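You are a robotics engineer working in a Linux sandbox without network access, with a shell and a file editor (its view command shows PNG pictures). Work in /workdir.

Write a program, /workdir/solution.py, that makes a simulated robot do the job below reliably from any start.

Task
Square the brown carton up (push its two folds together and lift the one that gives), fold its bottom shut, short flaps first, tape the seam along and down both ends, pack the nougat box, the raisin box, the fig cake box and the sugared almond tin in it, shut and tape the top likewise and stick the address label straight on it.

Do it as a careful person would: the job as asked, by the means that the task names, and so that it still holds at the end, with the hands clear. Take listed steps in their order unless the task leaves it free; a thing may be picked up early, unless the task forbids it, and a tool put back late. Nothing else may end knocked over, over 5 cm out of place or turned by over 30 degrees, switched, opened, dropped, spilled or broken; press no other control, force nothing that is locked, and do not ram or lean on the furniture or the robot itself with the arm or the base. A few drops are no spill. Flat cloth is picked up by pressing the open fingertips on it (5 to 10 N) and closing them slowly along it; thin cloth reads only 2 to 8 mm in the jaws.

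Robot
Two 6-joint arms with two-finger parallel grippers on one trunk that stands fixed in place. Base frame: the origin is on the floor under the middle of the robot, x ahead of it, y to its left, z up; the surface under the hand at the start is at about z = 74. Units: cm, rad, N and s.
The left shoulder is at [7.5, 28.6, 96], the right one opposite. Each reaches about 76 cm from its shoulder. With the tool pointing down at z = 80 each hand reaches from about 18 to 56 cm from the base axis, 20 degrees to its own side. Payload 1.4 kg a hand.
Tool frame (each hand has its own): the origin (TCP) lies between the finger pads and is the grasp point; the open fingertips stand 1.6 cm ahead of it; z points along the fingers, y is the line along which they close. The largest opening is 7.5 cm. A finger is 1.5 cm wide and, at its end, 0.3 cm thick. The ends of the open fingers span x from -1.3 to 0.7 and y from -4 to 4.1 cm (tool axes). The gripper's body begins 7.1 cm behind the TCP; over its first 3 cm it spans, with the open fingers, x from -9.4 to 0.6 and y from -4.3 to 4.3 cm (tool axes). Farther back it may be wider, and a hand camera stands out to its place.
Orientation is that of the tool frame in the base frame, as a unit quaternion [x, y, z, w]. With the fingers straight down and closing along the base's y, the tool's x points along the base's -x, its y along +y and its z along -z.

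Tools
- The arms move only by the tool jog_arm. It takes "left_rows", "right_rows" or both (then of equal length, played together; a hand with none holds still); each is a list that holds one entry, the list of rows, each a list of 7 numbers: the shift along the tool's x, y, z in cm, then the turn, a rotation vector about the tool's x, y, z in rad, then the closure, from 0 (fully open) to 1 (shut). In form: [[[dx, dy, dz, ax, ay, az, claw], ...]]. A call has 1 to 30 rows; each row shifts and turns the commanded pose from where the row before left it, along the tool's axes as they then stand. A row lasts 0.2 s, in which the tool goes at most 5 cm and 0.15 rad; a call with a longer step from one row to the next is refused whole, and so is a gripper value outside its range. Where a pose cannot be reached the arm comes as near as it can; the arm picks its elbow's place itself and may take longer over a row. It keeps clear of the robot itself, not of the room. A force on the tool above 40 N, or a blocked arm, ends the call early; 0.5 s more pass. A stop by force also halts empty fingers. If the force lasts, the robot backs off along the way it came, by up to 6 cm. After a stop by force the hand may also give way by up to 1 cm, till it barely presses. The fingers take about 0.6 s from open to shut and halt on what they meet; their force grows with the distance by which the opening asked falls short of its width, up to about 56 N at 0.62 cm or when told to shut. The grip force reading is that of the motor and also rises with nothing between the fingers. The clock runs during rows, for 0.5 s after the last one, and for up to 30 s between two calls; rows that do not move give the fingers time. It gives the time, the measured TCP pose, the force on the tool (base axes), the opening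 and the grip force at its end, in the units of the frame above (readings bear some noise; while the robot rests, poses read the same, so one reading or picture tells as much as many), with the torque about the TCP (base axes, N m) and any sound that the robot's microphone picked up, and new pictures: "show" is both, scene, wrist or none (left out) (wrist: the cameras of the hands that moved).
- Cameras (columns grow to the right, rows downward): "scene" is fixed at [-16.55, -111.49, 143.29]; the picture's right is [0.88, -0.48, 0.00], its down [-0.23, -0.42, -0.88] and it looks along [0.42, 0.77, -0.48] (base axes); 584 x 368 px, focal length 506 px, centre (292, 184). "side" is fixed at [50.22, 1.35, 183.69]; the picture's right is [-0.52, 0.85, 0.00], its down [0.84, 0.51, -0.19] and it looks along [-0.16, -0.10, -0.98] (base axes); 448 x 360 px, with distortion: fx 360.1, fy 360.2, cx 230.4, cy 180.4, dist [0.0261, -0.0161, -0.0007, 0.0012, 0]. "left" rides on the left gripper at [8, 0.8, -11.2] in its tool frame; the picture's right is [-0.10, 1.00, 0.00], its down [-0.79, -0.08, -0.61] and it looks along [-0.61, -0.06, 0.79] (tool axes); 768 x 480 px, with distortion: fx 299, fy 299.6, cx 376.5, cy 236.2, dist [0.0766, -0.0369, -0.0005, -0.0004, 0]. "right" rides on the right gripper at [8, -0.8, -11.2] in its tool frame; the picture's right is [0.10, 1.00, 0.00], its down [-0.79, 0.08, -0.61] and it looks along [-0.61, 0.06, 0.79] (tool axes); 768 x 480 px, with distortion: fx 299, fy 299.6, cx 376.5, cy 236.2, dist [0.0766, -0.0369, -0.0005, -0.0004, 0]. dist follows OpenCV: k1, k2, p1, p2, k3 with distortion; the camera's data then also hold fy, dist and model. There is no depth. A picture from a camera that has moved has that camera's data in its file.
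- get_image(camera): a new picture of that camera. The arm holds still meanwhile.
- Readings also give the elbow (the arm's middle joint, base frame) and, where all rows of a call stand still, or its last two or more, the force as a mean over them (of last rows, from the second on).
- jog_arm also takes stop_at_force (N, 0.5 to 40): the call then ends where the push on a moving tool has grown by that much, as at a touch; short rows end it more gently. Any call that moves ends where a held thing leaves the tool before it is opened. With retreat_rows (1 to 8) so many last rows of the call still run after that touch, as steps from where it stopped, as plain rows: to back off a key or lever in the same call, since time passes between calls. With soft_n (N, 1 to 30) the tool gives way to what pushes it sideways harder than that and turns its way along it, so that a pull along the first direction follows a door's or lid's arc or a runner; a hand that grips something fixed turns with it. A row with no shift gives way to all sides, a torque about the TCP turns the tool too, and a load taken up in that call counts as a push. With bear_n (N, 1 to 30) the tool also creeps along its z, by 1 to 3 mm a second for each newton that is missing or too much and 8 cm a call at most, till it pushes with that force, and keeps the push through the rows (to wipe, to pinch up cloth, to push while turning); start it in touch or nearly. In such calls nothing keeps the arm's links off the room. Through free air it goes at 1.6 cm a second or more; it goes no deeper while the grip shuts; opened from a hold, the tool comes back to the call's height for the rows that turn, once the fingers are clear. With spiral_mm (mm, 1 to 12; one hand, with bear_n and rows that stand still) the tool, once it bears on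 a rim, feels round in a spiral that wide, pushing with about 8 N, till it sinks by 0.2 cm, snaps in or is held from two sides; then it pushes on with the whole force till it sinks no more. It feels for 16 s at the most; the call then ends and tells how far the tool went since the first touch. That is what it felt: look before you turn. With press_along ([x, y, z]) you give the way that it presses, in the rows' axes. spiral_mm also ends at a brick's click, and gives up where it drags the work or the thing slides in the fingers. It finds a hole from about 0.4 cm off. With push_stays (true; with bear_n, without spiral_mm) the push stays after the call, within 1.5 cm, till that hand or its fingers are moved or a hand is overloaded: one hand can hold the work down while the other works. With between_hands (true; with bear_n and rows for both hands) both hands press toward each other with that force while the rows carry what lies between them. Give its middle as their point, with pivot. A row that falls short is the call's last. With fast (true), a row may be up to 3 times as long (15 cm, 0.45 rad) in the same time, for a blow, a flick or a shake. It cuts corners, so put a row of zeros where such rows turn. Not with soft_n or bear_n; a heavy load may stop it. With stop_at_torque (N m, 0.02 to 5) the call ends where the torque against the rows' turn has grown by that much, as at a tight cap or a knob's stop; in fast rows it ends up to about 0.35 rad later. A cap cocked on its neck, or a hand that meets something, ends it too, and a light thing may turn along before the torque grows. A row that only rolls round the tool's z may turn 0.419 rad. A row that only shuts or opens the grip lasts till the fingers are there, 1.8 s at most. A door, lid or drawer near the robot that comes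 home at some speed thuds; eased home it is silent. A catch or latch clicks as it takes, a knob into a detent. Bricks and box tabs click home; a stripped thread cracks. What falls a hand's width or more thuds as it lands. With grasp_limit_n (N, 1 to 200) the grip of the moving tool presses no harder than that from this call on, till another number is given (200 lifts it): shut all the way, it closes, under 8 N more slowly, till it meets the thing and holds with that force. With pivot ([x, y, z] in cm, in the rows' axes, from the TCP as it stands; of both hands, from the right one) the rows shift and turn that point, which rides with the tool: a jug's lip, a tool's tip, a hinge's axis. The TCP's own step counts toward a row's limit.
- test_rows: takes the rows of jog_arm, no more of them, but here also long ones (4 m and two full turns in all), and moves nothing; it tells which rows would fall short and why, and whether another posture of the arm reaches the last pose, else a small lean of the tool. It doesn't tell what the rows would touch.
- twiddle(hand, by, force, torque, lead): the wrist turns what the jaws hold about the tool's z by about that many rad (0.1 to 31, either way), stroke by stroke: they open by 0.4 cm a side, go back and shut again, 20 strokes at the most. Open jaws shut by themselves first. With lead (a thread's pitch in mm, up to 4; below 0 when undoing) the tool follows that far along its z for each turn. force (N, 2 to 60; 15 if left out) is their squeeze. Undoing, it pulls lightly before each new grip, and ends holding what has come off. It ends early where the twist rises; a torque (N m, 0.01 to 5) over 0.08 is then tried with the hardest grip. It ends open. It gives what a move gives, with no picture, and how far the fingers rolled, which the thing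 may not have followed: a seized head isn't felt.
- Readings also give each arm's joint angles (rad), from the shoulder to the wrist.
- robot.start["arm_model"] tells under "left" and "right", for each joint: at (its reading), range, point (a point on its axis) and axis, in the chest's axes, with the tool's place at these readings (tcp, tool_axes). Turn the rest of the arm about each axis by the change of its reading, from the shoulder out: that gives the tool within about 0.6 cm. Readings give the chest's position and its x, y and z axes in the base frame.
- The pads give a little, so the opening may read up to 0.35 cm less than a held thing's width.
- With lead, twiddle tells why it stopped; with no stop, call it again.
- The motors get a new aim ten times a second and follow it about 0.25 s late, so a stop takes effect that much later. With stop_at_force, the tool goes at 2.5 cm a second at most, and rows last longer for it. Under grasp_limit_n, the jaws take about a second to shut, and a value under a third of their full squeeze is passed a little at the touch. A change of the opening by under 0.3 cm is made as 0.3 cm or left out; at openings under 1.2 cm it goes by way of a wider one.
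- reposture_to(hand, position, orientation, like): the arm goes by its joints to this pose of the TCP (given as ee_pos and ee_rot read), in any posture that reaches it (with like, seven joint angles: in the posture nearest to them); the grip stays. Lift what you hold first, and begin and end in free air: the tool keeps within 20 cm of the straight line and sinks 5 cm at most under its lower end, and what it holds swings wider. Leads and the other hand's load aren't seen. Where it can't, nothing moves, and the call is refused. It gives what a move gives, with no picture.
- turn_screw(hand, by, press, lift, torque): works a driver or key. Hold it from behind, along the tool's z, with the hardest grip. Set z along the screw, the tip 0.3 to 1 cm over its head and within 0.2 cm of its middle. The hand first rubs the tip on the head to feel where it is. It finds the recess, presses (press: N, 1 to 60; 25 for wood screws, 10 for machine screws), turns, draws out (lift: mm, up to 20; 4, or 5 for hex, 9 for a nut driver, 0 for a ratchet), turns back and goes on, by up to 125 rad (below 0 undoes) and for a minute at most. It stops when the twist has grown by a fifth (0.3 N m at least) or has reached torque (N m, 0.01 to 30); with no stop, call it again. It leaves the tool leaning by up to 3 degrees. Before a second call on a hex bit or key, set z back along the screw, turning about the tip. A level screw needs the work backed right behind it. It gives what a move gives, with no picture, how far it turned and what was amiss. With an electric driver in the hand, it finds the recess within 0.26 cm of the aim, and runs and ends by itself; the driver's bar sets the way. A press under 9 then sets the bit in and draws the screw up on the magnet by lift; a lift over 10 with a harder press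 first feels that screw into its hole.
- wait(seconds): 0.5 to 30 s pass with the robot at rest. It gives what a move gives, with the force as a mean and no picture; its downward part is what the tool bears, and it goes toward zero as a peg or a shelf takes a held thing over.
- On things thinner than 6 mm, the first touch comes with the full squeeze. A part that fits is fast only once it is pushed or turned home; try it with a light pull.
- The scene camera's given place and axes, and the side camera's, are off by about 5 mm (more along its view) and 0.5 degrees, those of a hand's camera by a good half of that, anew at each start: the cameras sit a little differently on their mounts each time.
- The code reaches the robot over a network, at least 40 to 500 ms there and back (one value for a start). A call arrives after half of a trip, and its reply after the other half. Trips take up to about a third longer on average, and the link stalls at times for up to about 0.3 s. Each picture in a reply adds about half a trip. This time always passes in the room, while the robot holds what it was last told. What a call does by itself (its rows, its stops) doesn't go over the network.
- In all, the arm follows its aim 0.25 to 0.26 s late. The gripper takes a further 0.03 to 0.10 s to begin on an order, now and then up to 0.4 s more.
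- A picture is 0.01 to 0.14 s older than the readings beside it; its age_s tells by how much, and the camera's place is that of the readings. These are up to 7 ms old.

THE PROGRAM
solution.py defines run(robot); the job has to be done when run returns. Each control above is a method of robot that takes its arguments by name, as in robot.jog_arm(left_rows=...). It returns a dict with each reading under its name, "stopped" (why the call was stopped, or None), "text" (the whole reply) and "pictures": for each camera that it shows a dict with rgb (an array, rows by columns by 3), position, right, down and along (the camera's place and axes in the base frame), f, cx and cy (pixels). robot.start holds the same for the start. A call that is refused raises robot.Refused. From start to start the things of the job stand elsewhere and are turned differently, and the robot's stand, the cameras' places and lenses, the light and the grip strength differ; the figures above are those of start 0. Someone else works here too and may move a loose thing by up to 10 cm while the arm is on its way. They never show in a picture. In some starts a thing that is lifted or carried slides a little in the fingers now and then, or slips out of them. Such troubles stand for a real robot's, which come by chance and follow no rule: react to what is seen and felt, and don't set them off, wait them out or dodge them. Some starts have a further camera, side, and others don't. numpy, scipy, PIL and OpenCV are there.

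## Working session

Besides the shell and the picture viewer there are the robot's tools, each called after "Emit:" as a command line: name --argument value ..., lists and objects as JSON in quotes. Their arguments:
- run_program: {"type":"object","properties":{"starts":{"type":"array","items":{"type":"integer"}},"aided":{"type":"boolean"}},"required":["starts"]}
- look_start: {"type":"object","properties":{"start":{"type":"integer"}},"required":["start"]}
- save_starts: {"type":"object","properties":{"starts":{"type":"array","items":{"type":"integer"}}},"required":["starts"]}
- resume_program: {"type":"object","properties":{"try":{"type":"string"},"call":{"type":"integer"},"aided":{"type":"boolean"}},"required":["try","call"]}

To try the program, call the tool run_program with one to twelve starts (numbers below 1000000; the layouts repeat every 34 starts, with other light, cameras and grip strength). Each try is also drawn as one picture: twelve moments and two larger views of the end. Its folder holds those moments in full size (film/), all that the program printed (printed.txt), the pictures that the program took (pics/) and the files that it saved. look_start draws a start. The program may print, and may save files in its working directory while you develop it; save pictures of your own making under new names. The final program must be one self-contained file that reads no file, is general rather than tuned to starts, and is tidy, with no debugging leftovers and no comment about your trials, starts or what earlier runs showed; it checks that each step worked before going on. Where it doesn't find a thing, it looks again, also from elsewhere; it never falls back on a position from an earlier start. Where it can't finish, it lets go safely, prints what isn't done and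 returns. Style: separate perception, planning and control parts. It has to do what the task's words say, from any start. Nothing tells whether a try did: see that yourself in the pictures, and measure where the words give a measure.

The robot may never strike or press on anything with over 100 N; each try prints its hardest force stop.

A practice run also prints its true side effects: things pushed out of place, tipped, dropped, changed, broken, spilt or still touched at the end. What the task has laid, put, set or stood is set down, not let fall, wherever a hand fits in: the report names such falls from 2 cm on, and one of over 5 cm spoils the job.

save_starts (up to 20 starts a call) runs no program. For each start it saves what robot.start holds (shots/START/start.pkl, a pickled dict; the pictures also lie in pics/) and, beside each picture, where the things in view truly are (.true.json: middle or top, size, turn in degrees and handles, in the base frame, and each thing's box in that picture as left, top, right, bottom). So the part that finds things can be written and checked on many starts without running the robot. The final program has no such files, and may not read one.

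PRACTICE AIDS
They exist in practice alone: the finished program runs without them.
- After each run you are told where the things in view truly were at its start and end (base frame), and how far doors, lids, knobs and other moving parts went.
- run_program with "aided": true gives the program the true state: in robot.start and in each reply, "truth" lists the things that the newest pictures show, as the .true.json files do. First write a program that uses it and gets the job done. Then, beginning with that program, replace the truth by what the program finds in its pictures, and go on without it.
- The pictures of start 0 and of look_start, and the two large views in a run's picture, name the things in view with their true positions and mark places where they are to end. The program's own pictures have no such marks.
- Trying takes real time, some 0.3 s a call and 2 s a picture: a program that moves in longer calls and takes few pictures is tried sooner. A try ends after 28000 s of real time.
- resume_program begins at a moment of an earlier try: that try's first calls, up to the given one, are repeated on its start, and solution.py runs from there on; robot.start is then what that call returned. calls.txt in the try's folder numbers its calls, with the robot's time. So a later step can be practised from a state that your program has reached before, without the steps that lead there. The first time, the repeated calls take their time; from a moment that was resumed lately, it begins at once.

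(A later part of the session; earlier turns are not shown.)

View /workdir/view/a.png

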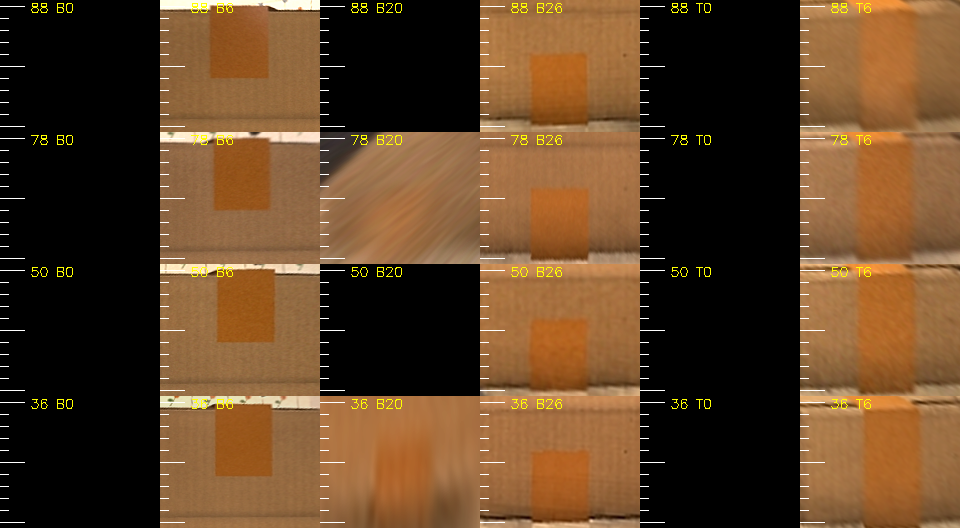

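```bash
cd /workdir && cat src/j_skills.py | head -330
```

```text
# ======================================================================================================================
# Control: the steps of the job
# ======================================================================================================================
class Skill:
    """Steps that share the rig, the eyes and the schedule."""
    ATTEMPTS = 5

    def __init__(self, rig, eyes):
        self.rig, self.eyes, self.world = rig, eyes, rig.world
        self.schedule, self.guesses, self.attempt = None, [], 0

    @property
    def flaps(self):
        return self.world.rest('carton')[1:]

    def insist(self, step, *arguments):
        """Takes a step; after trouble, frees the hands, looks again and takes it anew."""
        for self.attempt in range(self.ATTEMPTS):
            self.guesses = [self.world.guess('carton')]
            try:
                return step(*arguments)
            except Trouble:
                if self.attempt == self.ATTEMPTS - 1:
                    raise
            lost = self.back_off()
            self.eyes.seek('carton', self.guesses)
            for name in lost:
                self.eyes.seek(name)

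    def foresee(self, place=None, spread=0.8, flaps=(), **shape):
        """The carton is about to come to that place, with those flaps bent; after trouble it may or may not have."""
        self.world.expect('carton', place, spread, **shape)
        self.world.bent(dict(flaps))
        self.guesses.append(self.world.guess('carton'))

    def back_off(self):
        """Frees the hands from whatever they touch; what they carry stays in them. Gives the things that they have lost."""
        rig, world, lost = self.rig, self.world, []
        for hand, arm in rig.arms.items():
            arm.point = TIP
            with contextlib.suppress(Trouble):
                if not self.eyes.resting(hand):
                    rig.lift(0.5, hand)
                    rig.move(**{hand: ()}, rest=4)
                for name, (_, grip) in [item for item in world.held.items() if item[1][0] == hand and arm.gap < 1]:
                    fallen = rig.at(hand) @ grip.inv()
                    world.expect(name, on_table(*fallen.p[:2], fallen.yaw), 2.5, rest=())
                    arm.carry()
                    lost.append(name)
                if arm.weight:
                    rig.move(**{hand: rig.at(hand).shifted(Z * np.clip(TABLE + 30 - rig.at(hand).p[2], 0, 7))}, speed=6)
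                elif not self.eyes.resting(hand):
                    if arm.aim.claw == 1 and arm.gap > 0.12:
                        rig.move(**{hand: max(1 - (arm.gap + 2) / FULL_GAP, 0)}, rest=3)
                    rig.move(**{hand: [rig.at(hand).ahead(-4), rig.at(hand).ahead(-6).shifted(Z * 2)]}, speed=6)
        return lost

    def fitted(self, plan):
        """The plan, suited to where its thing now is."""
        plan = copy.copy(plan)
        plan.follow(self.world)
        tune(self.world, [plan])
        return plan

    def approach(self, plan, stance, claw):
        """Brings the hands to stance(), which hangs on the plan; looks from there, and corrects both."""
        for _ in range(3):
            goals = stance()
            self.eyes.rest(*(hand for hand in HANDS if hand not in goals))
            order = sorted(goals, key=lambda hand: -self.rig.apart(hand, goals[hand]))
            if len(order) == 2 and self.rig.apart(order[0], goals[order[0]]) < 2:
                self.eyes.rest(order[1])
            for hand in order:
                self.rig.travel(hand, goals[hand], 1 if self.rig.arms[hand].weight else claw[hand] if isinstance(claw, dict) else claw)
            if not self.eyes.see(plan.thing, *goals):
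                self.eyes.seek(plan.thing)
            plan.follow(self.world)
            if all(norm(self.rig.goal(hand).p - pose.p) < 2 for hand, pose in stance().items()):
                return self.rig.reach(**stance())
        raise Trouble(f'the {plan.thing} does not keep its place')

    def pinch(self, force, *hands):
        self.rig.grip(force, *hands)
        check(all(0.1 < self.rig.gap(hand) < 1.0 for hand in hands), 'a flap is not between the fingers')

    def draw(self, move, width):
        """Pinches a thing and draws it over the table to the move's place."""
        rig, hand = self.rig, move.hand
        self.approach(move, lambda: {hand: (move.start @ move.grip).ahead(-5)}, 1 - move.OPENING / FULL_GAP)
        rig.reach(**{hand: move.start @ move.grip})
        rig.grip(30, hand)
        check(abs(rig.gap(hand) / width - 1) < 0.7, f'the {move.thing} is not between the fingers')
        self.world.expect(move.thing, move.place, 1.0)
        self.guesses.append(self.world.guess('carton'))
        rig.reach(**{hand: move.way() + [move.place @ move.grip]}, speed=7)
        rig.move(**{hand: 1 - (width + 2.6) / FULL_GAP}, rest=3)
        rig.move(**{hand: (move.place @ move.grip).ahead(-5)})

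    def bring(self, plan, hinge):
        """Draws the open carton to the plan's place, unless it stands well for it."""
        if not suits(self.world, plan):
            self.draw(best_of(self.world, Bringing.options(self.world, plan.place, hinge)), 0.5)


class Erecting(Skill):
    """From the flat carton to one that stands with its bottom up, and from there, once that is taped, to one with its top up."""
    ATTEMPTS, hover = 8, 0.52

    def slide(self):
        rig, world = self.rig, self.world
        for _ in range(7):
            if suits(world, self.schedule.square, (1.8, 0.06)):
                return
            stroke = Sliding(self.schedule.square.place, start=world.place('carton')).stroke(world)
            check(stroke, 'the flat carton cannot be slid')
            self.approach(stroke, lambda: stroke.pressing(0, 4), 1)
            hands, end = list(stroke.points), stroke.shares[-1]
            rig.reach(**stroke.pressing(0, 2))
            rig.move(**stroke.pressing(0, 0.7, stroke.PRESS), speed=3)
            self.foresee(stroke.pose(end), 1.5)
            rig.move(**{hand: [stroke.pressing(share, 0.7, stroke.PRESS)[hand] for share in stroke.shares] for hand in hands}, speed=6)
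            rig.track(**stroke.pressing(end, 0.7, stroke.PRESS), tries=2)
            rig.lift(5, *hands)
            check(self.eyes.see('carton', *hands), 'the flat carton is not to be seen')

    def square(self):
        plan = self.fitted(self.schedule.square)
        if plan.opened <= plan.AJAR:
            if plan.opened < 7:
                self.world.expect('carton', rest=())
                self.slide()
            plan = self.fitted(plan)
            self.crack(plan)
        if abs(plan.opened - 90) > 8:
            self.raise_wall(plan)
        check(abs(self.world.rest('carton')[0]) < 12, 'the carton does not stay square')

    def pin_rim(self, plan):
        """Runs the left finger against the upper flap's edge and presses on the rim before it; gives that pose.
        Its height, against that at which it presses on the table, tells what it has met."""
        rig, ahead = self.rig, plan.fold.R[:, 0]

        def press(pose):
            rig.move(left=[pose, Push(pose, ahead - Z * 11, plan.RIM_TIP)], speed=2, rest=2)
            return (rig.at('left') @ plan.RIM_TIP)[2]

        table = press(plan.rim(-9.6, -0.1))
        rig.move(left=[plan.rim(-9.6, 0), plan.rim(-9.3, 1.3)])
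        rig.skim('left', ahead, 2.8, self.hover)
        pinned = rig.goal('left').shifted(ahead * 0.6 - Z * 0.65)
        height = press(pinned) - table
        self.hover = np.clip(self.hover + 0.12 * (height <= 0.12) - 0.15 * (height >= 0.5), 0.25, 0.85)
        check(0.12 < height < 0.5, 'the finger has missed the rim')
        return pinned.shifted(Z * 0.25)

    def crack(self, plan):
        """Pins the lower side by the rim of a flap, feels for the right fold, pushes it in and raises it part way."""
        rig, ahead = self.rig, lambda distance: plan.fold.R[:, 0] * distance
        self.approach(plan, lambda: dict(left=plan.rim(-9.6, 2.5), right=plan.crack(0, 0, (-17.2, 2.5))), 0)
        rig.move(left=plan.rim(-9.6, 1.0), right=plan.crack(0, 0, (-16.7, 1.3)))
        pinned = self.pin_rim(plan)
        met = rig.skim('right', plan.fold.R[:, 1], 3.6, 0.3)
        check(met, 'the fold was not felt')
        flat, force = (plan.fold.inv() @ met @ plan.LOWER_TIP)[1:] - (0, 0.1), 1.15 + 0.08 * self.attempt
        rig.move(right=plan.crack(0, force, flat), speed=2.5)
        rig.move(right=[plan.crack(angle, force, flat) for angle in (5, 15, 25, 35, 45, 56)], speed=4, rest=10)
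        rig.move(right=[plan.crack(44, 0, flat), plan.crack(30, 0, flat - (0.5, 0)), plan.crack(25, 0, flat - (3, 0))], speed=6)
        rig.move(left=[pinned.shifted(Z * 0.6), pinned.shifted(ahead(-2.8) + Z), pinned.shifted(ahead(-5.5) + Z * 2)], speed=6)
        self.foresee(rest=[70])
        self.world.belief.loosen('carton', (0, 0, 0, 8))

    def raise_wall(self, plan):
        """Pins the lower side, and bends the walls well past square till they stay square."""
        rig, world = self.rig, self.world
        self.approach(plan, lambda: dict(left=plan.pin(-9, 1.8), right=plan.under(plan.opened)), 1)
        check(plan.opened > plan.AJAR, 'the flat carton has not opened')
        pinned, first = plan.pin(-5.7, 0.6), min(plan.opened, 87) - 9
        rig.reach(left=plan.pin(-6.1, 1.5), speed=4)
        rig.move(left=[pinned, Push(pinned, Z * -9, plan.LEFT_TIP)], speed=3, rest=2)
        rig.move(right=[plan.lift(angle) for angle in (first, 13, 25, 45, 65, 87) if angle >= first], speed=7)
        self.guesses = [(plan.place, 1.0, lying_carton, [shear]) for shear in (80, 60, 40, 20, 5)]
        for attempt in range(4):
            rig.move(right=[plan.lift(angle) for angle in np.linspace(87, 138, 4)], rest=10)
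            rig.move(right=[plan.lift(angle, 0) for angle in (125, 105, 87, 68)], rest=2)
            if attempt:
                check(self.eyes.see('carton', *HANDS, guesses=self.guesses), 'the carton is not to be seen')
                if not 6 < world.rest('carton')[0] < 25:
                    break
        rig.move(left=[pinned.shifted(Z * 0.6), pinned.ahead(-3).shifted(Z * 0.6), pinned.ahead(-7).shifted(Z)], speed=5)

    def upend(self):
        self.roll_up(self.schedule.upend, BOTTOM_UP)

    def right(self):
        self.roll_up(self.schedule.right, TOP_UP)

    def roll_up(self, plan, hinge):
        """Rolls the lying carton onto its far end by its side flaps, taking a new grip half way."""
        rig, world = self.rig, self.world
        if len(world.rest('carton')) == 5:
            return
        if self.fitted(plan).lack > max(plan.lack + 1, 4.5):
            self.draw(best_of(world, self.fitted(plan).bringings(world.place('carton'), plan.start)), 0.5)
        plan = self.fitted(plan)
        self.approach(plan, lambda: plan.rolled(0, False, 0, 3.6), 0.55)
        rig.reach(**plan.rolled(0, False), speed=5)
        self.pinch(10, *HANDS)
        self.foresee(plan.end @ Pose(X * -4) @ plan.mouth.inv() @ world.place('carton'))
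        self.foresee(plan.place, 1.2, shape=partial(standing_carton, hinge), rest=np.zeros(5))
        rig.both([plan.rolled(turn, False, 0.8) for turn in range(10, 50, 10)] + [plan.rolled(50, False, 0.3)])
        for hand in HANDS:
            rig.move(**{hand: 0.6}, rest=2)
            rig.reach(**{hand: plan.rolled(50, True, 0.3)[hand]}, speed=8)
            self.pinch(10, hand)
        rig.both([plan.rolled(turn, True, 1.0) for turn in range(60, 91, 10)] + [plan.rolled(90, True)], rest=2)
        rig.move(0.6, 0.6, rest=3)
        rig.both([plan.rolled(90, True, 0, 5)], speed=6)
        check(self.eyes.see('carton', *HANDS), 'the carton does not stand')

    def topple(self):
        """Lifts the upturned carton by its near end, so that it swings round, and lays it on its far wall."""
        rig, world, force = self.rig, self.world, 6.0
        if world.shapes['carton'] is toppled_carton:
            return
        plan = self.fitted(self.schedule.topple)
        self.approach(plan, lambda: plan.taking(0.8, 0, 5), 0)
        rig.reach(**plan.taking(1.0))
        rig.move(**plan.taking(), speed=4)
        rig.move(**plan.taking(0, force), speed=3)
        self.foresee(plan.place, 1.5, shape=toppled_carton, rest=())
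        rig.both([plan.lifting(share, force) for share in np.linspace(0.1, 1, 10)], speed=6, rest=6)
        rig.both([plan.lowering(ahead, z, 0, force) for ahead, z in ((5.5, 1.7), (2.5, 1.0), (0, 0))], speed=3)
        rig.move(**plan.lowering(0, 0, 0.6), speed=3)
        rig.both([plan.lowering(0, 0, 1.2, 0, 2), plan.lowering(0, 0, 1, 0, 6)])
        check(self.eyes.see('carton', *HANDS), 'the carton does not lie on its end wall')


class Closing(Skill):
    """Shuts the upper flaps, short ones first."""

    def crease(self, hinge, flap):
        """Bends a short flap in a pinch, so that its crease is no longer stiff."""
        rig = self.rig
        self.bring(self.schedule.tuck[hinge], hinge)
        plan = self.fitted(self.schedule.tuck[hinge])
        self.approach(plan, lambda: dict(left=plan.short_pinch(flap, 0, 5.8)), 0.4)
        if self.flaps[flap] > 18:
            return
        rig.reach(left=plan.short_pinch(flap, 0), speed=8)
        self.pinch(45, 'left')
        self.foresee(flaps={flap: 28})
        rig.move(left=[plan.short_pinch(flap, angle) for angle in (13, 25, 40, 52)], rest=12)
        rig.move(left=plan.short_pinch(flap, 28))
        rig.move(left=0.6, rest=2)
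        rig.move(left=[plan.short_pinch(flap, 28, 3), plan.short_pinch(flap, 20, 7)])

    def fold(self, plan, pair, force, angles, rests, place):
        """Pushes two facing flaps in at once, which spring back to about the rests (flap: angle); held between the hands
        at the third angle, the carton is drawn to the place."""
        rig = self.rig
        self.approach(plan, lambda: pair(22, 0, 4.5, 1), 0.3)
        rig.move(**pair(22), speed=4)
        self.foresee(place, flaps=rests)
        for i, angle in enumerate(angles):
            plan.place = place if i > 2 else plan.place
            error = rig.track(**pair(angle, force), within=0.7)
            check(error < 2.5 and all(norm(arm.force) < 21 for arm in rig.arms.values()), 'the flaps do not give')
        rig.wait(2.5)
        rig.relax(*HANDS)
        rest = min(rests.values())
        rig.both([pair(rest + 20), pair(rest, 0, 0, 1.5), pair(rest - 25, 0, 1, 2.2), pair(15, 0, 3.5, 2)])
        seen = self.eyes.see('carton', *HANDS)
        check(seen and all(self.flaps[flap] > 0.7 * rest for flap in rests), 'the flaps have not stayed down')

    def restore(self, hinge, *stations):
        """After trouble, draws the carton back to the station that it is turned most like, while a flap stands up to draw it by."""
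        if self.attempt and min(self.flaps) < 30:
            self.bring(min((plans[hinge] for plans in stations), key=lambda plan: plan.place.gap(self.world.place('carton'))[1]), hinge)

    def fold_shorts(self, hinge):
        self.restore(hinge, self.schedule.tuck)
        plan = self.fitted(self.schedule.tuck[hinge])
        self.fold(plan, plan.shorts, 3.4, (38, 55, 75, 98, 122 if hinge == BOTTOM_UP else 110), {0: 70, 2: 70}, plan.place)

    def take_long(self, plan, flap, place):
        """Pinches a long flap's end, and by it carries the carton to the place."""
        rig = self.rig
        taking = lambda: plan.long_pinch(flap, max(self.flaps[flap] - 3, 0), 6 * (flap == 3))
        self.approach(plan, lambda: dict(right=taking().ahead(-6.5)), 0.45)
        rig.reach(right=taking(), speed=8)
        rig.move(right=(plan.long_pinch(flap, 3, 2), 1), rest=5, grasp_limit_n=45)
        check(0.1 < rig.gap('right') < 1.0, 'a long flap is not between the fingers')
        carry = Bringing(place, start=plan.place, hand='right', grip=plan.place.inv() @ plan.long_pinch(flap, 3))
        tune(self.world, [carry])
        self.foresee(place)
        rig.reach(right=carry.way() + [place @ carry.grip], speed=8)
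        plan.place = place

    def bend_long(self, plan, flap, *angles):
        self.foresee(flaps={flap: 37, 0: 86, 2: 86})
        for angle in angles:
            self.rig.track(right=Push(plan.long_pinch(flap, angle, 2), -Z), tries=1)
            check(norm(self.rig.arms['right'].force) < 20, 'a long flap does not give')

    def leave_long(self, plan, flap):
        rig = self.rig
        rig.wait(3)
        rig.move(right=plan.long_pinch(flap, 42), speed=6)
        rig.move(right=0.65, rest=2)
        rig.move(right=plan.leaving(flap))
        check(self.eyes.see('carton', 'right') and self.flaps[flap] > plan.BENT, 'a long flap has not stayed in')

    def tuck(self, hinge):
        """Bends the near long flap in while the left fingers hold both short flaps down."""
        rig, plan = self.rig, copy.copy(self.schedule.tuck[hinge])
        if self.flaps[1] > plan.BENT:
            return
        self.restore(hinge, self.schedule.tuck)
        plan.follow(self.world)
        self.take_long(plan, 1, self.schedule.tuck[hinge].place)
        rig.travel('left', plan.hold(2.5, 14, 5, 15), 1)
        if self.eyes.see('carton', *HANDS):
            plan.follow(self.world)
        rig.reach(left=[plan.hold(2.5, 5, 5, 8), plan.hold(3, -6, 4.5)], speed=8)
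        rig.move(left=Push(plan.hold(3.2, -6, -1.2), Z * -2.5), speed=5)
        check(norm(rig.arms['left'].error) < 2.2, 'the short flaps do not go down')
        self.bend_long(plan, 1, 20, 38)
        rig.move(left=[plan.hold(3.2, -6, 2), plan.hold(3, 5, 3, 8), plan.hold(3, 16, 4, 15)])
```

```bash
cd /workdir && cat src/j_skills.py | tail -n +331; cat src/k_job.py
```

```text
        self.bend_long(plan, 1, 54, 70)
        self.leave_long(plan, 1)

    def turn_and_bend(self, hinge):
        """Swings the carton lengthwise to its place by its far long flap, and bends that in."""
        plan = copy.copy(self.schedule.seal[hinge])
        if self.flaps[3] > plan.BENT and (self.world.place('carton').gap(plan.place) < vec(2.6, 0.2)).all():
            return
        self.restore(hinge, self.schedule.tuck, self.schedule.seal)
        plan.follow(self.world)
        self.take_long(plan, 3, self.schedule.seal[hinge].place)
        self.bend_long(plan, 3, 25, 50, 70)
        self.leave_long(plan, 3)

    def fold_longs(self, hinge):
        self.turn_and_bend(hinge)
        station = self.schedule.seal[hinge]
        plan = self.fitted(station)
        self.fold(plan, plan.longs, 6.5, (45, 62, 74, 75, 84), {1: 51, 3: 51}, station.place)
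        check(self.attempt > 1 or suits(self.world, station), 'the carton has left its place')


class Handling(Skill):
    """Takes things up, and sets them down."""

    def take(self, plan, force, width, weight, balls):
        rig, hand = self.rig, plan.hand
        self.world.expect(plan.thing)
        self.approach(plan, lambda: {hand: plan.hover}, 0)
        rig.reach(**{hand: plan.pose.shifted(Z * 2).ahead(-0.7)})
        rig.reach(**{hand: plan.pose}, speed=4)
        rig.grip(force, hand)
        check(abs(rig.gap(hand) - width) < 0.7, f'the {plan.thing} is not between the fingers')
        rig.arms[hand].carry(weight, plan.grip.inv() @ (Z * 2.5), balls)
        self.world.take(plan.thing, hand, plan.grip)
        rig.move(**{hand: plan.pose.shifted(Z * 8)})

    def lower(self, hand, way):
        """Lowers what the hand carries along the way, and stops holding its weight."""
        rig = self.rig
        for pose in way[:-1]:
            rig.move(**{hand: pose}, speed=7)
            check(norm(rig.arms[hand].error) < 2.0, 'something is in the way')
            check(rig.gap(hand) > 1, 'the jaws are empty')
            rig.settle(hand, within=0.3, tries=1)
        rig.move(**{hand: way[-1]}, speed=3)
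        rig.arms[hand].carry()
        rig.move(**{hand: ()})

    def set_down(self, plan):
        rig, hand = self.rig, plan.hand
        pose = plan.place @ self.world.place(plan.thing).inv()
        rig.travel(hand, pose.shifted(Z * 7))
        self.lower(hand, [pose.shifted(Z * z) for z in (2, 0.1)])
        self.world.expect(plan.thing, plan.place, rest=())
        rig.move(**{hand: 0}, rest=3)
        rig.move(**{hand: [pose.shifted(Z * 2).ahead(-0.7), pose.shifted(Z * 3).ahead(-4)]})


class Filling(Handling):
    """Moves the goods out of the way, and later into the carton."""

    def take_goods(self, plan):
        self.take(plan, 18 if plan.thing == TIN else 14, GOODS[plan.thing][0][1], 1.2, goods_load(plan.thing, plan.grip))

    def any_grip(self, name):
        grips = [goods_grip(name, cos_sin(tilt)[1] + along, tilt) for along in (0, -1.5, 1.5)[:1 if name == TIN else 3]
                 for tilt in (0, 15, -15, 30, 45, 60)]
        return best_of(self.world, Fetching.options(self.world, name, grips))

    def park(self, name, for_long=True):
        world = self.world
        if name not in world.held:
            self.take_goods(self.any_grip(name))
        self.set_down(self.schedule.parking(world, name, for_long))

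    def clear(self):
        """Parks the goods that are in the way, those first that are easiest to take."""
        waiting = set(GOODS)
        while names := [name for name in sorted(waiting) if self.schedule.in_the_way(self.world, name)]:
            name = min(names, key=lambda name: self.any_grip(name).lack)
            self.insist(self.park, name)
            waiting.remove(name)

    def pack(self, name):
        rig, world, plan = self.rig, self.world, copy.copy(self.schedule.pack)
        if world.swing(name) > plan.SWING:
            self.park(name, for_long=False)
        if name not in world.held:
            self.bring(plan, TOP_UP)
            if self.schedule.packing_grip(world, name).lack > 2.5:
                self.park(name, for_long=False)
            self.take_goods(self.schedule.packing_grip(world, name))
        plan.follow(world)
        world.expect('carton', spread=0.4)
        self.approach(plan, lambda: dict(left=plan.way(name)[0] @ plan.grip(name)), 1)
        check(world.swing(name) <= plan.SWING, f'the {name} has swung round in the jaws')
        way = [foot @ plan.grip(name) for foot in plan.way(name)]
        self.lower('left', way[1:])
        world.remove(name)
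        rig.move(left=1 - (GOODS[name][0][1] + 0.9) / FULL_GAP, rest=3)
        rig.move(left=way[-2::-1])


class Taping(Handling):
    """Rolls the tape up the far wall, along the seam and down the near wall, while the left hand holds the carton."""
    origin = None

    @property
    def parted(self):
        return self.rig.heard.rfind('snap') > self.rig.heard.rfind('rip')

    def roll(self, plan, *way, tries=1):
        """Leads the roller along the way; gives what it lacks of the end, in the carton's axes."""
        arm = self.rig.arms['right']
        arm.point = plan.grip.inv().p
        if way[1:]:
            self.rig.move(right=[plan.roller(*at) for at in way[:-1]], speed=4)
        self.rig.track(tries, 0.4, 4, right=plan.roller(*way[-1]))
        error, arm.point = arm.error, TIP
        return error @ plan.place.R

    def roll_on_wall(self, plan, *way):
        """The same against an end wall, which may give way: the plan moves along with it, by the distance given back."""
        lack = self.roll(plan, *way)[0]
        self.rig.arms['right'].aim.trim -= 0.8 * lack * plan.place.R[:, 0]
        plan.place = plan.place @ Pose(X * -lack)
        return -lack

    def watch(self, plan, *hands):
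        """Looks where the shut carton has got to."""
        self.foresee(plan.place, rest=(self.world.rest('carton')[0], 90, 88, 90, 88))
        if self.eyes.see('carton', *hands):
            plan.follow(self.world)

    def take_gun(self, plan):
        """Takes the gun up, drawing it nearer first if it lies too far off for the grip."""
        place = self.world.place('gun')
        fetch, self.origin = best_of(self.world, plan.gun_fetches(place), 1.5), self.origin or place
        if norm(fetch.place.p - place.p) > 1:
            self.draw(best_of(self.world, Drawing.options(fetch.place, place)), HANDLE_WIDTH)
        self.take(fetch, 200, HANDLE_WIDTH, 4.0, plan.gun_load())

    def tape(self, hinge):
        rig, world, plan = self.rig, self.world, self.fitted(self.schedule.seal[hinge])
        if 'gun' not in world.held:
            self.take_gun(plan)
        world.expect('carton', spread=0.4)
        self.approach(plan, lambda: dict(left=plan.weigh(7), right=plan.roller(plan.END + 1.8, 3, 36)), 0.2)
        for z, force in ((3.6, 1), (2, 7), (0.2, plan.WEIGHT)):
            error = rig.track(2, left=plan.weigh(z, force))
        check(error < 1.5, 'the long flaps do not lie flat')
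        felt = copy.copy(plan)
        self.lay_far_leg(felt)
        self.lay_far_half(plan, felt)
        self.lay_near_half(felt)
        self.push_on(felt, plan.pushed.place)
        self.lay_near_leg(felt)
        world.expect('carton', spread=1.0)
        views = self.eyes.see('carton', 'left')
        check(views and min(self.flaps[1::2]) > 75, 'the tape does not hold the flaps')

    def lay_leg(self, plan, side, stops, forces):
        """Rolls along the far (1) or near (-1) wall by the stops (z, slope), ever harder till the tape is heard running."""
        wall, off = side * plan.END, side * (plan.END + 1.0)
        for force in forces:
            self.roll(plan, (off, *stops[0]), tries=3)
            self.rig.heard, yielded = '', 0.0
            for stop in (stops[0], *stops):
                yielded += self.roll_on_wall(plan, (wall, *stop, -side * force * (1 if abs(yielded) < 3 else 0.6)))
            if 'rip' in self.rig.heard:
                return
            self.roll(plan, (off + side * 0.5, *stops[-1]))
        raise Trouble('the tape does not take on an end wall')

    def lay_far_leg(self, plan):
        end, r = plan.END, plan.ROLLER
        self.roll(plan, (end + 1.8, 1, 28), (end + 1.8, 1 - plan.leg, 18))
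        self.lay_leg(plan, 1, [(-plan.leg, 10), (-0.6 * plan.leg, 13), (-1.2, 20)], (4, 6, 8))
        self.roll(plan, (end + 0.3, 0.3, 28), tries=2)
        self.watch(plan, *HANDS)
        self.roll(plan, (end - 0.2 * r, r, 32), (end - r - 0.8, r + 0.5, 33), tries=2)

    def lay_seam(self, plan, *stops):
        for x, slope, press in stops:
            lack = self.roll(plan, (x, plan.ROLLER, slope, 0, press))
            check(abs(lack[1]) < 2.2 and lack[2] < 1.8, 'the roller has left the seam')
        check('rip' in self.rig.heard and 'snap' not in self.rig.heard, 'the tape does not run')
        self.rig.heard = ''

    def lay_far_half(self, held, plan):
        """Rolls up to the left hand, which then lets go and looks where the carton is."""
        edge, stop = plan.END - plan.ROLLER, (plan.place.inv() @ held.place).p[0] + held.HALFWAY
        self.rig.heard = ''
        self.lay_seam(plan, (edge - 1.3, 30, 4), ((edge + stop) / 2 - 0.5, 23, 6), (stop, 17, 6))
        self.rig.move(left=held.release())
        self.watch(plan, *HANDS)

    def lay_near_half(self, plan):
        end, r = plan.END, plan.ROLLER
        self.lay_seam(plan, (-2, 28, 6), (-6.7, 39, 6), (r + 0.8 - end, 42, 5))
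        self.roll(plan, (r + 0.6 - end, r + 0.6, 42), tries=3)
        self.roll(plan, (-end - 0.5, r, 42), (-end - 0.6, -0.8, 43))
        self.roll(plan, (-end - 0.5, -1.6, 43), tries=3)

    def push_on(self, plan, goal):
        """Pushes the carton on with the roller, to where the gun has room at the near wall."""
        start, distance = plan.place, (plan.place.inv() @ goal.p)[0]
        for share in np.linspace(0, 1, 6):
            plan.place = start @ Pose(X * distance * share)
            self.roll(plan, (-plan.END, -1.7 - 0.5 * share, 44 + 11 * share, plan.drag))
        self.foresee(plan.place)

    def lay_near_leg(self, plan):
        """Rolls down the near wall while the left hand holds the carton, and tips the blade against it."""
        rig, end, leg = self.rig, plan.END, plan.leg
        rig.travel('left', plan.side_hold(4), 1)
        rig.reach(left=plan.side_hold(2))
        rig.move(left=plan.side_hold(0.2, plan.WEIGHT), speed=4)
        self.watch(plan, 'left')
        check(not self.parted, 'the tape has parted')
        self.lay_leg(plan, -1, [(-2, 55), (-1 - leg / 2, 55), (-leg, 55)], (6, 8.5, 11))
        for slope in (44, 37, 30):
            if not self.parted:
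                self.roll(plan, (-end, -leg, slope, 4))
        self.roll(plan, (-end - 3.8, -leg, 35), (-end - 3.8, 2, 35))
        self.world.expect('carton', plan.place)
        rig.move(left=[plan.side_hold(1), plan.side_hold(3).ahead(-10)])

    def put_back(self, hinge=TOP_UP):
        """Lays the gun down as near its first place as the grip allows and, after its last use, pushes it all the way there."""
        world, plan = self.world, copy.copy(self.schedule.seal[hinge])
        if 'gun' in world.held:
            plan.follow(world)
            self.set_down(best_of(world, plan.gun_fetches(self.origin), 1.0))
        if hinge == TOP_UP and (self.origin.gap(world.place('gun')) > vec(3.2, 0.3)).any():
            self.draw(best_of(world, Drawing.options(self.origin, world.place('gun'))), HANDLE_WIDTH)


class Sticking(Skill):
    """Takes the label off its feeder and sticks it on the lid."""
    peeled = None

    def peel(self):
        rig, world = self.rig, self.world
        plan = self.peeled = best_of(world, (self.fitted(Peeling(roll=roll)) for roll in (90, -90)), 1.8)
        world.expect('feeder')
        self.approach(plan, lambda: dict(left=plan.pinch(5.5, 1)), 0.6)
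        rig.reach(left=plan.pinch(2.6, 0.2), speed=5)
        rig.reach(left=plan.pinch(), speed=4)
        rig.grip(40, 'left')
        rig.move(left=plan.way(), speed=4)
        patch = np.array([(x, y, FEEDER_HEIGHT + 0.05) for x in np.arange(-1, 4.5) for y in np.arange(-2.5, 3)])
        check((world.colour(self.eyes.views('left'), 'white', plan.place @ patch) or 0) < 0.3, 'the label is still on the feeder')
        rig.arms['left'].carry(0.02, TIP, np.array([(0, 0, 4, 4.0), (0, 0, 8, 4.0)]))

    def stick(self):
        rig, world = self.rig, self.world
        plan = self.fitted(Labelling(yaw=self.peeled.yaw, roll=self.peeled.roll))
        world.expect('carton', spread=0.4)
        self.approach(plan, lambda: dict(left=plan.lay(-2.6, 9), right=plan.sweep(4, 4, 0, 9)), 1)
        rig.reach(left=[plan.lay(x, z) for x, z in ((-2.6, 6.2), (-3.5, 4), (-4.1, 2), (-4.3, 0.9))], speed=3)
        rig.reach(right=[plan.sweep(3.5, 2.5), plan.sweep(3.5, 0.8)])
        rig.move(right=[plan.sweep(3.5, 0), plan.sweep(3.5, 0, 5)], speed=3, rest=2)
        rig.move(right=plan.sweep(1, 0, 5), speed=3)
        rig.arms['left'].carry()
        rig.move(left=(plan.lay(-4.3, 1.3), 0.85), rest=4)
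        rig.move(left=[plan.lay(-7.4, 1.3), plan.lay(-9.9, 3.5)], speed=3)
        self.eyes.rest('left')
        rig.move(right=plan.sweep(-5, 0, 5), speed=3)
        rig.lift(6, 'right')
        spot = plan.place @ plan.SPOT
        world.put('label', partial(label_blocks, spot.p[2] - TABLE + 0.1), (*spot.p[:2], spot.yaw), (1.5, 1.0, 4.0))
        views = self.eyes.views(*HANDS)
        check(world.update(views, 'label') and world.update(views, 'carton'), 'the label is not on the lid')
        check(abs(wrap(world.place('label').yaw - world.place('carton').yaw)) < 8, 'the label is askew')


# ======================================================================================================================
# The job
# ======================================================================================================================
class Job:
    def __init__(self, robot):
        self.world = World()
        self.rig = Rig(robot, self.world)
        self.eyes = Eyes(self.rig, self.world)
        self.erecting, self.closing, self.filling, self.taping, self.sticking = self.skills = [
            skill(self.rig, self.eyes) for skill in (Erecting, Closing, Filling, Taping, Sticking)]

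    def prepare(self):
        self.eyes.survey()
        schedule = Schedule(self.world)
        for skill in self.skills:
            skill.schedule = schedule

    def steps(self):
        """What is to be done, in words and as calls."""
        erecting, closing, filling, taping, sticking = self.skills
        step = lambda words, action, *arguments: (words, partial(action.__self__.insist, action, *arguments))
        shutting = lambda end, hinge: [
            step(f'crease one short {end} flap', closing.crease, hinge, 2),
            step(f'crease the other short {end} flap', closing.crease, hinge, 0),
            step(f'fold the short {end} flaps', closing.fold_shorts, hinge),
            step(f'bend one long {end} flap in', closing.tuck, hinge),
            step(f'bend the other long {end} flap in', closing.turn_and_bend, hinge),
            step(f'fold the long {end} flaps', closing.fold_longs, hinge),
            step(f'tape the {end}', taping.tape, hinge),
            step('put the tape gun back', taping.put_back, hinge)]
        return [('find the things', self.prepare), ('clear the work area', filling.clear),
                step('square the carton up', erecting.square), step('stand it bottom up', erecting.upend),
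                *shutting('bottom', BOTTOM_UP),
                step('lay it on its end', erecting.topple), step('stand it top up', erecting.right),
                *(step(f'pack the {name}', filling.pack, name) for name in Packing.SLOTS),
                *shutting('top', TOP_UP),
                step('take the label', sticking.peel), ('stick the label on', sticking.stick),
                ('clear the hands', partial(self.eyes.rest, *HANDS))]

    def let_go(self):
        """Sets down what the hands carry, and takes them out of the way."""
        self.taping.back_off()
        actions = [partial(self.filling.park, name) if name in GOODS else self.taping.put_back for name in self.world.held]
        for action in actions + [partial(self.eyes.rest, hand) for hand in HANDS]:
            with contextlib.suppress(Trouble):
                action()


def run(robot):
    job = Job(robot)
    steps = job.steps()
    for done, (_, action) in enumerate(steps):
        try:
            action()
        except Trouble as trouble:
            job.let_go()
            print(f'Stopped: {trouble}. Not done: ' + '; '.join(words for words, _ in steps[done:-1]) + '.')
            return
    print('Done.')
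```

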